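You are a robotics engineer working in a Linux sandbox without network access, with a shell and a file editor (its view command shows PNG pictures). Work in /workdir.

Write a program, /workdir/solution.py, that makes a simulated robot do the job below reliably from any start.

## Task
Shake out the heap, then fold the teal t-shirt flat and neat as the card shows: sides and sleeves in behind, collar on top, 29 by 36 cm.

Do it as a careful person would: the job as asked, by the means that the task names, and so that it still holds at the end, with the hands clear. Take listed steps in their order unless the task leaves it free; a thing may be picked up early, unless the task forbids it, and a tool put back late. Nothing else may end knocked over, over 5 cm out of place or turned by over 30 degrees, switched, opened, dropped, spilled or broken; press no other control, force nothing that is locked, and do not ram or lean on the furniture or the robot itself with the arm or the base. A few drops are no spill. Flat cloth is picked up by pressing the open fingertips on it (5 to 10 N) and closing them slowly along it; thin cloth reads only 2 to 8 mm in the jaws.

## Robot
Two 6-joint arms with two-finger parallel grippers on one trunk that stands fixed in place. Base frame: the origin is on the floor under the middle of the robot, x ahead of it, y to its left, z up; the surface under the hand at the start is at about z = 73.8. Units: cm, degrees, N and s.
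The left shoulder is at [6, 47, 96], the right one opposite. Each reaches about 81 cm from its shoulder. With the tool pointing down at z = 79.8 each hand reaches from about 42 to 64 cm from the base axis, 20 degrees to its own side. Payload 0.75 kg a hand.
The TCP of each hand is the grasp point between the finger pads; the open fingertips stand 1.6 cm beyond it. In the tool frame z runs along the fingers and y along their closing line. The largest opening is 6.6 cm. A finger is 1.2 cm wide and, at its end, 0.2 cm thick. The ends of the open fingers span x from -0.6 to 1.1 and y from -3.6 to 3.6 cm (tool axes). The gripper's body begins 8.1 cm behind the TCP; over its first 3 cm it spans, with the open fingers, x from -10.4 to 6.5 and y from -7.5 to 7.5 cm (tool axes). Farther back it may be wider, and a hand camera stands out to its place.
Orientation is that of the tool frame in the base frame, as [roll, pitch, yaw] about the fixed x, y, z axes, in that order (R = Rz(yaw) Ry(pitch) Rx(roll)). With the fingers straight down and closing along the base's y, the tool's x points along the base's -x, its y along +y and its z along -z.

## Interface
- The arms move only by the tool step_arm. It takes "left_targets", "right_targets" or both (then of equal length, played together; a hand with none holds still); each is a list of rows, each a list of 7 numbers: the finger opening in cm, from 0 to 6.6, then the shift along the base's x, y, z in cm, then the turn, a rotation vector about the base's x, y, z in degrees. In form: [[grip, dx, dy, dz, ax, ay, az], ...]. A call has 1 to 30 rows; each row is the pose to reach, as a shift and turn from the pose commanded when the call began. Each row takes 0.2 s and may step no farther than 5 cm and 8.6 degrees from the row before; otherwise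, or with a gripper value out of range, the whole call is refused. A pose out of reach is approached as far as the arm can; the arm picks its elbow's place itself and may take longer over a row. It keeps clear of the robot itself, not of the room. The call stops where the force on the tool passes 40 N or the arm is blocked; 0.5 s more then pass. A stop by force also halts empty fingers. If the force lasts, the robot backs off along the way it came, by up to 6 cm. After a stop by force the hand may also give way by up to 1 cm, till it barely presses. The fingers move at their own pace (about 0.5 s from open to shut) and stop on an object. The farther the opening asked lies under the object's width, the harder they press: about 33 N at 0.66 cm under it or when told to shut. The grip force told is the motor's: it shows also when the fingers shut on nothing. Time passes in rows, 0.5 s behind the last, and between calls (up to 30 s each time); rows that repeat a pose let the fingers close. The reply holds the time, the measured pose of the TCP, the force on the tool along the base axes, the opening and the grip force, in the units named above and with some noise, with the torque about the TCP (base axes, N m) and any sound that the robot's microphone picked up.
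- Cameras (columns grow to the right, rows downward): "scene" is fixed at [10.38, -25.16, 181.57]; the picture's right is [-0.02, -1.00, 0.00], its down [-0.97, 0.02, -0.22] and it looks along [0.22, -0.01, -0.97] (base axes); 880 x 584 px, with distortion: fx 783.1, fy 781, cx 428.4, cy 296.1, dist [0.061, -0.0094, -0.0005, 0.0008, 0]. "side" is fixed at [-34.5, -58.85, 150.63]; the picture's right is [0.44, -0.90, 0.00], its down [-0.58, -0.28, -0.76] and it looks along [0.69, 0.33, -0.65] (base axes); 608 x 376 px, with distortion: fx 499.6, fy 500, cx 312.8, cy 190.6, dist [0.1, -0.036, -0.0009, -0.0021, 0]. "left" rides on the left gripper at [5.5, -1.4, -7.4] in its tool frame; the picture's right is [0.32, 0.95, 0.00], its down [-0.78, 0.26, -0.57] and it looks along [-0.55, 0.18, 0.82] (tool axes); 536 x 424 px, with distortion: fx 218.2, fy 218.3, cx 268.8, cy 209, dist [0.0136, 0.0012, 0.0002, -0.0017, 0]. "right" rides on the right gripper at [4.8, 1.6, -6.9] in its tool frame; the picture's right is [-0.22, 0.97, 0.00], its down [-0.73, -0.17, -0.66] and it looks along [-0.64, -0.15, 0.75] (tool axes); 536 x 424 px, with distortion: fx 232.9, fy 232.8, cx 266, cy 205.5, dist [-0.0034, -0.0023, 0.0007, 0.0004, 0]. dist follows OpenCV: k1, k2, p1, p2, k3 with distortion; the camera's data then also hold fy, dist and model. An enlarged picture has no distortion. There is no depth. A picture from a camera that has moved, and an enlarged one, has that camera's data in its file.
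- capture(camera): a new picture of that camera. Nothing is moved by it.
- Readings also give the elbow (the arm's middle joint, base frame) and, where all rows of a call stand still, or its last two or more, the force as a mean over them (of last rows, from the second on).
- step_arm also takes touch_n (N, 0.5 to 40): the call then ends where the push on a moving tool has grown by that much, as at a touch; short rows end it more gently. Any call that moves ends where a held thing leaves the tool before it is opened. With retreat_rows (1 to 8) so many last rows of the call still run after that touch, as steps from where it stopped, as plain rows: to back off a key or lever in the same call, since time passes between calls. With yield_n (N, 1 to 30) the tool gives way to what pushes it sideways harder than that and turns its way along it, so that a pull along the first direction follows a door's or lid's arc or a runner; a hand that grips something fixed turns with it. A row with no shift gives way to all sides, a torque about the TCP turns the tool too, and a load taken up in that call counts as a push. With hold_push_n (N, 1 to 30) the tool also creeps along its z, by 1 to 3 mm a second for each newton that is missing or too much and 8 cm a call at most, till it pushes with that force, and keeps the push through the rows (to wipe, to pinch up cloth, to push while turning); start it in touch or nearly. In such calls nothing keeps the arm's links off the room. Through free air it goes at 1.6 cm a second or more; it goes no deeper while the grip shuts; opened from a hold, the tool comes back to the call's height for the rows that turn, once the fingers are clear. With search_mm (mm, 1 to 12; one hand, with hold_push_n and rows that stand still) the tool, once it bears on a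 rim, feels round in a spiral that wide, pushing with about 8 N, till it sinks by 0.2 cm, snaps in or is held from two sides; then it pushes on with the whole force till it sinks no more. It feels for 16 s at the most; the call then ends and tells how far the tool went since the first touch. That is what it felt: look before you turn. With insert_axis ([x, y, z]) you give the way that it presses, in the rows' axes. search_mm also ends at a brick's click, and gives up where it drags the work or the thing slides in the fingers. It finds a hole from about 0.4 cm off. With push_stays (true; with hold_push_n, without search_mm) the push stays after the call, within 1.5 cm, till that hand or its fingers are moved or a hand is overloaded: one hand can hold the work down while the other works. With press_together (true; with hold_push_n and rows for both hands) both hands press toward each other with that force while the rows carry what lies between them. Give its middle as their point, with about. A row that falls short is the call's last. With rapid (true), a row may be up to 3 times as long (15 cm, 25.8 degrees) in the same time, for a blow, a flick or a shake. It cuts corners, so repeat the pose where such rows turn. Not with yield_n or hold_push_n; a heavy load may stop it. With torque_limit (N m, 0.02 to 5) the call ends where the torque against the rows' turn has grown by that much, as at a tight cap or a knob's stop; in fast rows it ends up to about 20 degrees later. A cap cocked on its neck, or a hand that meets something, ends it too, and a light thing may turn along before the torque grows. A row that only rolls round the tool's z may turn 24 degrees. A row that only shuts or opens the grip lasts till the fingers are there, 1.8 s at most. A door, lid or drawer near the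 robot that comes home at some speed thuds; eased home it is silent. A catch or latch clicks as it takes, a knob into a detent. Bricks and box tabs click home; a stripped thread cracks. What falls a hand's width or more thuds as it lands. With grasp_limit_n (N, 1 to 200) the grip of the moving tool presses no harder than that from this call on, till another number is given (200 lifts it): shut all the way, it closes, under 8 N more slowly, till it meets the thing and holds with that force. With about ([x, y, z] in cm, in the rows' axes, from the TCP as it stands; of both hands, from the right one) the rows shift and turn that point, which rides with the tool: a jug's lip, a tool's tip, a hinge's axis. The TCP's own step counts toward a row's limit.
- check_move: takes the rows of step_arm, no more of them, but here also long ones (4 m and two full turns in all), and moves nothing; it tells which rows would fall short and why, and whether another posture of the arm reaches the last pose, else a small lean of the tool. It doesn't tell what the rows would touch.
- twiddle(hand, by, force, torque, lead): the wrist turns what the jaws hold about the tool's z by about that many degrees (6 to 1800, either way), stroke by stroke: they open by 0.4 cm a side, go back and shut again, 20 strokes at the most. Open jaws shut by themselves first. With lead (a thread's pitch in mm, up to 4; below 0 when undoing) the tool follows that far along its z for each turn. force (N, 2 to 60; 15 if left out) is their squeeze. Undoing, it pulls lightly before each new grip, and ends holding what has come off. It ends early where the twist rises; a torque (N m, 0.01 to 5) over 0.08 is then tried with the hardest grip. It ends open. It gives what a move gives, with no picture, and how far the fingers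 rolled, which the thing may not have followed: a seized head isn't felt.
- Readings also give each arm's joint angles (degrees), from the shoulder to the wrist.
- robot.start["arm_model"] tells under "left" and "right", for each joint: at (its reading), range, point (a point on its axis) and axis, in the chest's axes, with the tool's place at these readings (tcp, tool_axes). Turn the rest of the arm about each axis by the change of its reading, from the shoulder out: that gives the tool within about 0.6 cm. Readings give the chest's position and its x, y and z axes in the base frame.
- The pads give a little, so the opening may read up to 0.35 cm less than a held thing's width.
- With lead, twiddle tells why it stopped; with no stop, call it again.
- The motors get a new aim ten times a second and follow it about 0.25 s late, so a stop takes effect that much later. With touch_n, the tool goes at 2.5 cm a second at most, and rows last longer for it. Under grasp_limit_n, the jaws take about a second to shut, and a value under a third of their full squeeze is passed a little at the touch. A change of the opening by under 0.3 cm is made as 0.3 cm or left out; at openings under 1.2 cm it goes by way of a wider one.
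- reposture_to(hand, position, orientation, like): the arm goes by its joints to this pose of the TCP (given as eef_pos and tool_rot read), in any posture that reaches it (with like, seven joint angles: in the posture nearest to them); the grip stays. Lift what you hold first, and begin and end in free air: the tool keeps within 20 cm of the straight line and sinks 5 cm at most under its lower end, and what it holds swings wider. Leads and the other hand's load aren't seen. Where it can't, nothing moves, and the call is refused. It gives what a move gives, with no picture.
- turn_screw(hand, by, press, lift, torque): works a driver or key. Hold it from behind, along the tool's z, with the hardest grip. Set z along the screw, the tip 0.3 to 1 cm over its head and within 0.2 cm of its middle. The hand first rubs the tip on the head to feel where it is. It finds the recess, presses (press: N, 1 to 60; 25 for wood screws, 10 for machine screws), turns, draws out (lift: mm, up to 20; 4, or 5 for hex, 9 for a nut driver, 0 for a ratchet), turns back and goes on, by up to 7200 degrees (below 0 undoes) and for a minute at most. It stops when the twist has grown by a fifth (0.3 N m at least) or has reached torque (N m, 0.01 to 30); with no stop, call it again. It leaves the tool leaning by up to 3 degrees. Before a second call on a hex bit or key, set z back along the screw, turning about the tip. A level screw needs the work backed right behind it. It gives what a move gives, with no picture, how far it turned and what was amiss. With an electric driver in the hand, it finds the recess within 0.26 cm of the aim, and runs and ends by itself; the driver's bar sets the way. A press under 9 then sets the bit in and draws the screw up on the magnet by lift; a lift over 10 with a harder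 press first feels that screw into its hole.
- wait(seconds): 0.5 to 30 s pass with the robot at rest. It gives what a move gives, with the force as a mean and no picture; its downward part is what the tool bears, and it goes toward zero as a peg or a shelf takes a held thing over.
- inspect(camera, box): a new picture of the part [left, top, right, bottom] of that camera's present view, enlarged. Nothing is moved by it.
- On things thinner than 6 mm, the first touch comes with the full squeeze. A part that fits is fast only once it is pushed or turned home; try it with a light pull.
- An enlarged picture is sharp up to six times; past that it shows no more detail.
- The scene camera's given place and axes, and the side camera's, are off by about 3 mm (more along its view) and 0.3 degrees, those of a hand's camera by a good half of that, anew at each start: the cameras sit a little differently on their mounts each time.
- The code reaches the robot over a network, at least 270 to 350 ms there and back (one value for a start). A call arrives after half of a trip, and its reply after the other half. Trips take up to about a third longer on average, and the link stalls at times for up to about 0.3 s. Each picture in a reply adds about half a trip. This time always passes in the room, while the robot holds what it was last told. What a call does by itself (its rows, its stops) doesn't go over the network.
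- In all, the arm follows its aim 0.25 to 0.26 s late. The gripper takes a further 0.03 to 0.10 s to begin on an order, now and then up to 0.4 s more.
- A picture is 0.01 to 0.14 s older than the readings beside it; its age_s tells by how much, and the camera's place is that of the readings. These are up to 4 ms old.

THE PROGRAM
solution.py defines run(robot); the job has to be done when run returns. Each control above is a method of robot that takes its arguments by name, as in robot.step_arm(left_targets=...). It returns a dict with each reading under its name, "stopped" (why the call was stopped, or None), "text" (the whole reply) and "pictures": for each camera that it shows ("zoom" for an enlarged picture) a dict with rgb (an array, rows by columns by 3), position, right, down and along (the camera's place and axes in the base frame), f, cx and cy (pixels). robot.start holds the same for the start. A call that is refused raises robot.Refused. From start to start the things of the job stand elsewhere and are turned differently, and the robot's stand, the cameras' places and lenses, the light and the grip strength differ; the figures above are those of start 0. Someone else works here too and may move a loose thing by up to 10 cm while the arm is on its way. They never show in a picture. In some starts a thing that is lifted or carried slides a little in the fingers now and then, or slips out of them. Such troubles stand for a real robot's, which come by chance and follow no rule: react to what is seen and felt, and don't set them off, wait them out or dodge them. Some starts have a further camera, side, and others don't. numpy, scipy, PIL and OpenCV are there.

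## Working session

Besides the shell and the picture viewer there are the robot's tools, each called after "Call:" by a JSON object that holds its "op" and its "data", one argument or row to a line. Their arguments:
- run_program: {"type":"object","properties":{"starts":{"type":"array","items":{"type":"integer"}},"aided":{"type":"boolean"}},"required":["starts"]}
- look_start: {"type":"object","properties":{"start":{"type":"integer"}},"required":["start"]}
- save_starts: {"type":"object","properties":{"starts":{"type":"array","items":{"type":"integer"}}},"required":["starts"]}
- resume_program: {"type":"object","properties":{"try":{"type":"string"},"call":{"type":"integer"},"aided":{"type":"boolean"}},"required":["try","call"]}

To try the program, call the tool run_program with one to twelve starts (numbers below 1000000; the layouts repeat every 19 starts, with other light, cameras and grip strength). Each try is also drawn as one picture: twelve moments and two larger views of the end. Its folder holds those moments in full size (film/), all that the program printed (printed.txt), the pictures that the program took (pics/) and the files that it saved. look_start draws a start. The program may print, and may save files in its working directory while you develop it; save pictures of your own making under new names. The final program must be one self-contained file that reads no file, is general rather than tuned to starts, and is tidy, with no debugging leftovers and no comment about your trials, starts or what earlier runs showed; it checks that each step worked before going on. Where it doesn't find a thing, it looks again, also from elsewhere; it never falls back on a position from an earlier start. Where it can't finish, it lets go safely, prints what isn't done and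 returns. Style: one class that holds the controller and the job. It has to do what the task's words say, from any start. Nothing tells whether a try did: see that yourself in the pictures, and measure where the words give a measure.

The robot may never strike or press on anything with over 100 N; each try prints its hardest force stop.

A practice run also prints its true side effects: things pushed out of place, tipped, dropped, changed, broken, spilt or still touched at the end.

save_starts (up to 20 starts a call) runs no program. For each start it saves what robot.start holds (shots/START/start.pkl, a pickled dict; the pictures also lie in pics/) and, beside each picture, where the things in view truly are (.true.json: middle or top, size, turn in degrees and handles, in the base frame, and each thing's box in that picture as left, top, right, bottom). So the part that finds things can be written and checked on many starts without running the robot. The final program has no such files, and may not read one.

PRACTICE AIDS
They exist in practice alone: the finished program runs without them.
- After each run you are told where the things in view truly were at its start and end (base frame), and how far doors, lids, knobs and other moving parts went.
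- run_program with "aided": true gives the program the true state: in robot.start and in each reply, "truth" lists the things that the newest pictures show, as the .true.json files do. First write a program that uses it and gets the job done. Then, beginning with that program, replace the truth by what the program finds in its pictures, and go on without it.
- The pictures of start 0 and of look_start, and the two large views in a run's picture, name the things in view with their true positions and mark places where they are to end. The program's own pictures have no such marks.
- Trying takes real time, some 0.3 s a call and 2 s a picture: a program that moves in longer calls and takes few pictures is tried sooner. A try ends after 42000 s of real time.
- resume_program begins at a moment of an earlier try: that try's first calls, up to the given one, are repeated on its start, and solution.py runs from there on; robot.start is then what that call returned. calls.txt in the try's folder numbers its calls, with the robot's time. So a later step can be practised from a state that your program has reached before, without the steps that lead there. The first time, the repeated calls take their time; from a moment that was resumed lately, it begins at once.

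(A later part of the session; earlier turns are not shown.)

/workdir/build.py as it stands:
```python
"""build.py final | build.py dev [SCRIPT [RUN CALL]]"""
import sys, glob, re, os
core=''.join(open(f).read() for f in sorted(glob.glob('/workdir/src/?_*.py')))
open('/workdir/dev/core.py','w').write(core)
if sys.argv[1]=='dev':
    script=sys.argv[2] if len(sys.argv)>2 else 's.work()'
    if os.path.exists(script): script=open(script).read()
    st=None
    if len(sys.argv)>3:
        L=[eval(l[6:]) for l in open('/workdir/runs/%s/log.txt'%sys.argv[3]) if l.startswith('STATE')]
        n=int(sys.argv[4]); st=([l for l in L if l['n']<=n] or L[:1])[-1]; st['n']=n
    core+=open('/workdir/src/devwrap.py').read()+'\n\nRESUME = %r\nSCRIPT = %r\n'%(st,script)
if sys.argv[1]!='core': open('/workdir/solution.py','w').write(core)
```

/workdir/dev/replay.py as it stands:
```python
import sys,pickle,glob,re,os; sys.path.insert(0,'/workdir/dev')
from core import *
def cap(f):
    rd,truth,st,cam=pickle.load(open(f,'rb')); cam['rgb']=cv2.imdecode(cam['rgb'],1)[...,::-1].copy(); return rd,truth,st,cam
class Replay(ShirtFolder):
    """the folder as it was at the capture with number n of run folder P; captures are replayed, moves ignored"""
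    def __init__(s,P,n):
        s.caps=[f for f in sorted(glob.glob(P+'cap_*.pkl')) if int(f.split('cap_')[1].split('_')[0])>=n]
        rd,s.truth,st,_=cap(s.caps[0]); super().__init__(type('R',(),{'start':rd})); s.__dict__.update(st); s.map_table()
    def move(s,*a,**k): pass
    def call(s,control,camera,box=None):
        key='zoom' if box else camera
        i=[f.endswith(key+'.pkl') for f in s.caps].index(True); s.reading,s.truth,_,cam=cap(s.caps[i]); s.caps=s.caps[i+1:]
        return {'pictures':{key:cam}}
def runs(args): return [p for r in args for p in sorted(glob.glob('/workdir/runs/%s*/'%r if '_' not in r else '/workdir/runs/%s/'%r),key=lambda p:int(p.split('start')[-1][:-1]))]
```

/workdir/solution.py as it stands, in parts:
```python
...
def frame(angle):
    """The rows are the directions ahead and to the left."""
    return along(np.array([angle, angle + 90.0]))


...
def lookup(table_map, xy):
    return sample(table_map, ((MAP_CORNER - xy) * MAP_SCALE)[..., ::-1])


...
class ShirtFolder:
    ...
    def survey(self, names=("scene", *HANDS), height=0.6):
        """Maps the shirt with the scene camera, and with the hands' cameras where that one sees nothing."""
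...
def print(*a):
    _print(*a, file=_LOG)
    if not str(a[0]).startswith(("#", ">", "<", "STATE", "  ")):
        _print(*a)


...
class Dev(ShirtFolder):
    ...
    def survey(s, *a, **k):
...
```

```bash
cd /workdir && python3 build.py final && md5sum solution.py dev/final_072.py && grep -E "^(> (spread|drag_out|hold_far|lay_open|change|fold_|scoop|take_heap)|< is_hem|Begin)|^#[0-9]+ scene" runs/072_start148/log.txt | cut -c1-60 | tr '\n' ';'; cd dev && cat > /tmp/c72.py <<'EOF'
import sys; sys.path.insert(0,'/workdir/dev')
from replay import *
P='/workdir/runs/072_start148/'; L=open(P+'log.txt').read().split('\n'); ims=[]
print()
for i,l in enumerate(L):
    if l.startswith('> spread'):
        j=next(k for k in range(i,len(L)) if L[k].startswith('< spread'))
        edge,way=eval(next(x for x in L[i:j] if x.startswith('< best_place'))[13:])
        caps=[x.split()[:2] for x in L[i:j] if x[:1]=='#' and x.split()[1] in('scene','left')]
        s=Replay(P,int(caps[0][0][1:])); s.survey(['scene'])
        print(caps,'known %.3f area %d'%(lookup(s.known, np.array(edge) + np.mgrid[-4:18, -20:28].reshape(2, -1).T @ frame(way)).mean(),s.shirt.sum()/16))
        ims.append(cv2.imread(P+'dbg_%03d.jpg'%int(caps[-1][0][1:]))[80:330,90:440])
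while len(ims)%3: ims.append(ims[0]*0)
cv2.imwrite('/workdir/view/a.png',np.vstack([np.hstack(ims[i:i+3]) for i in range(0,len(ims),3)]))
EOF
python3 /tmp/c72.py
```

```text
6f32ceac047b0ff53d9ff24d16780679  solution.py
6f32ceac047b0ff53d9ff24d16780679  dev/final_072.py
#2 scene 1/3;#5 scene 1/8;> take_heap;#6 scene 2/10;> hold_far_ends right;#21 scene 4/336;#33 scene 6/659;#52 scene 5/1159;#63 scene 6/1448;> spread 54.6 55.0;#79 scene 5/1790;#81 scene 6/1856;< is_hem False;> drag_out_tip 75.67 {'left': [68.75, 26.75], 'right': [68.7;> spread 69.61 39.0;#96 scene 7/2210;> spread 55.2 55.0;#113 scene 8/2760;< is_hem True;> lay_open;#129 scene 5/3127;> change_hands;#134 scene 2/3317;#152 scene 4/3729;#155 scene 1/3768;> fold_across {'left': [[58.27, 16.84], -83.0], 'right': [[6;> scoop 20.0;#170 scene 1/4108;> fold_sides;
[['#79', 'scene'], ['#81', 'scene'], ['#82', 'left']] known 1.000 area 41
[['#96', 'scene']] known 1.000 area 844
[['#113', 'scene']] known 1.000 area 824
```

View /workdir/view/a.png

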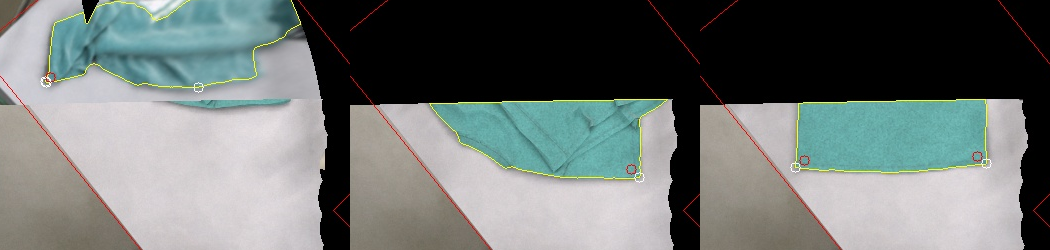

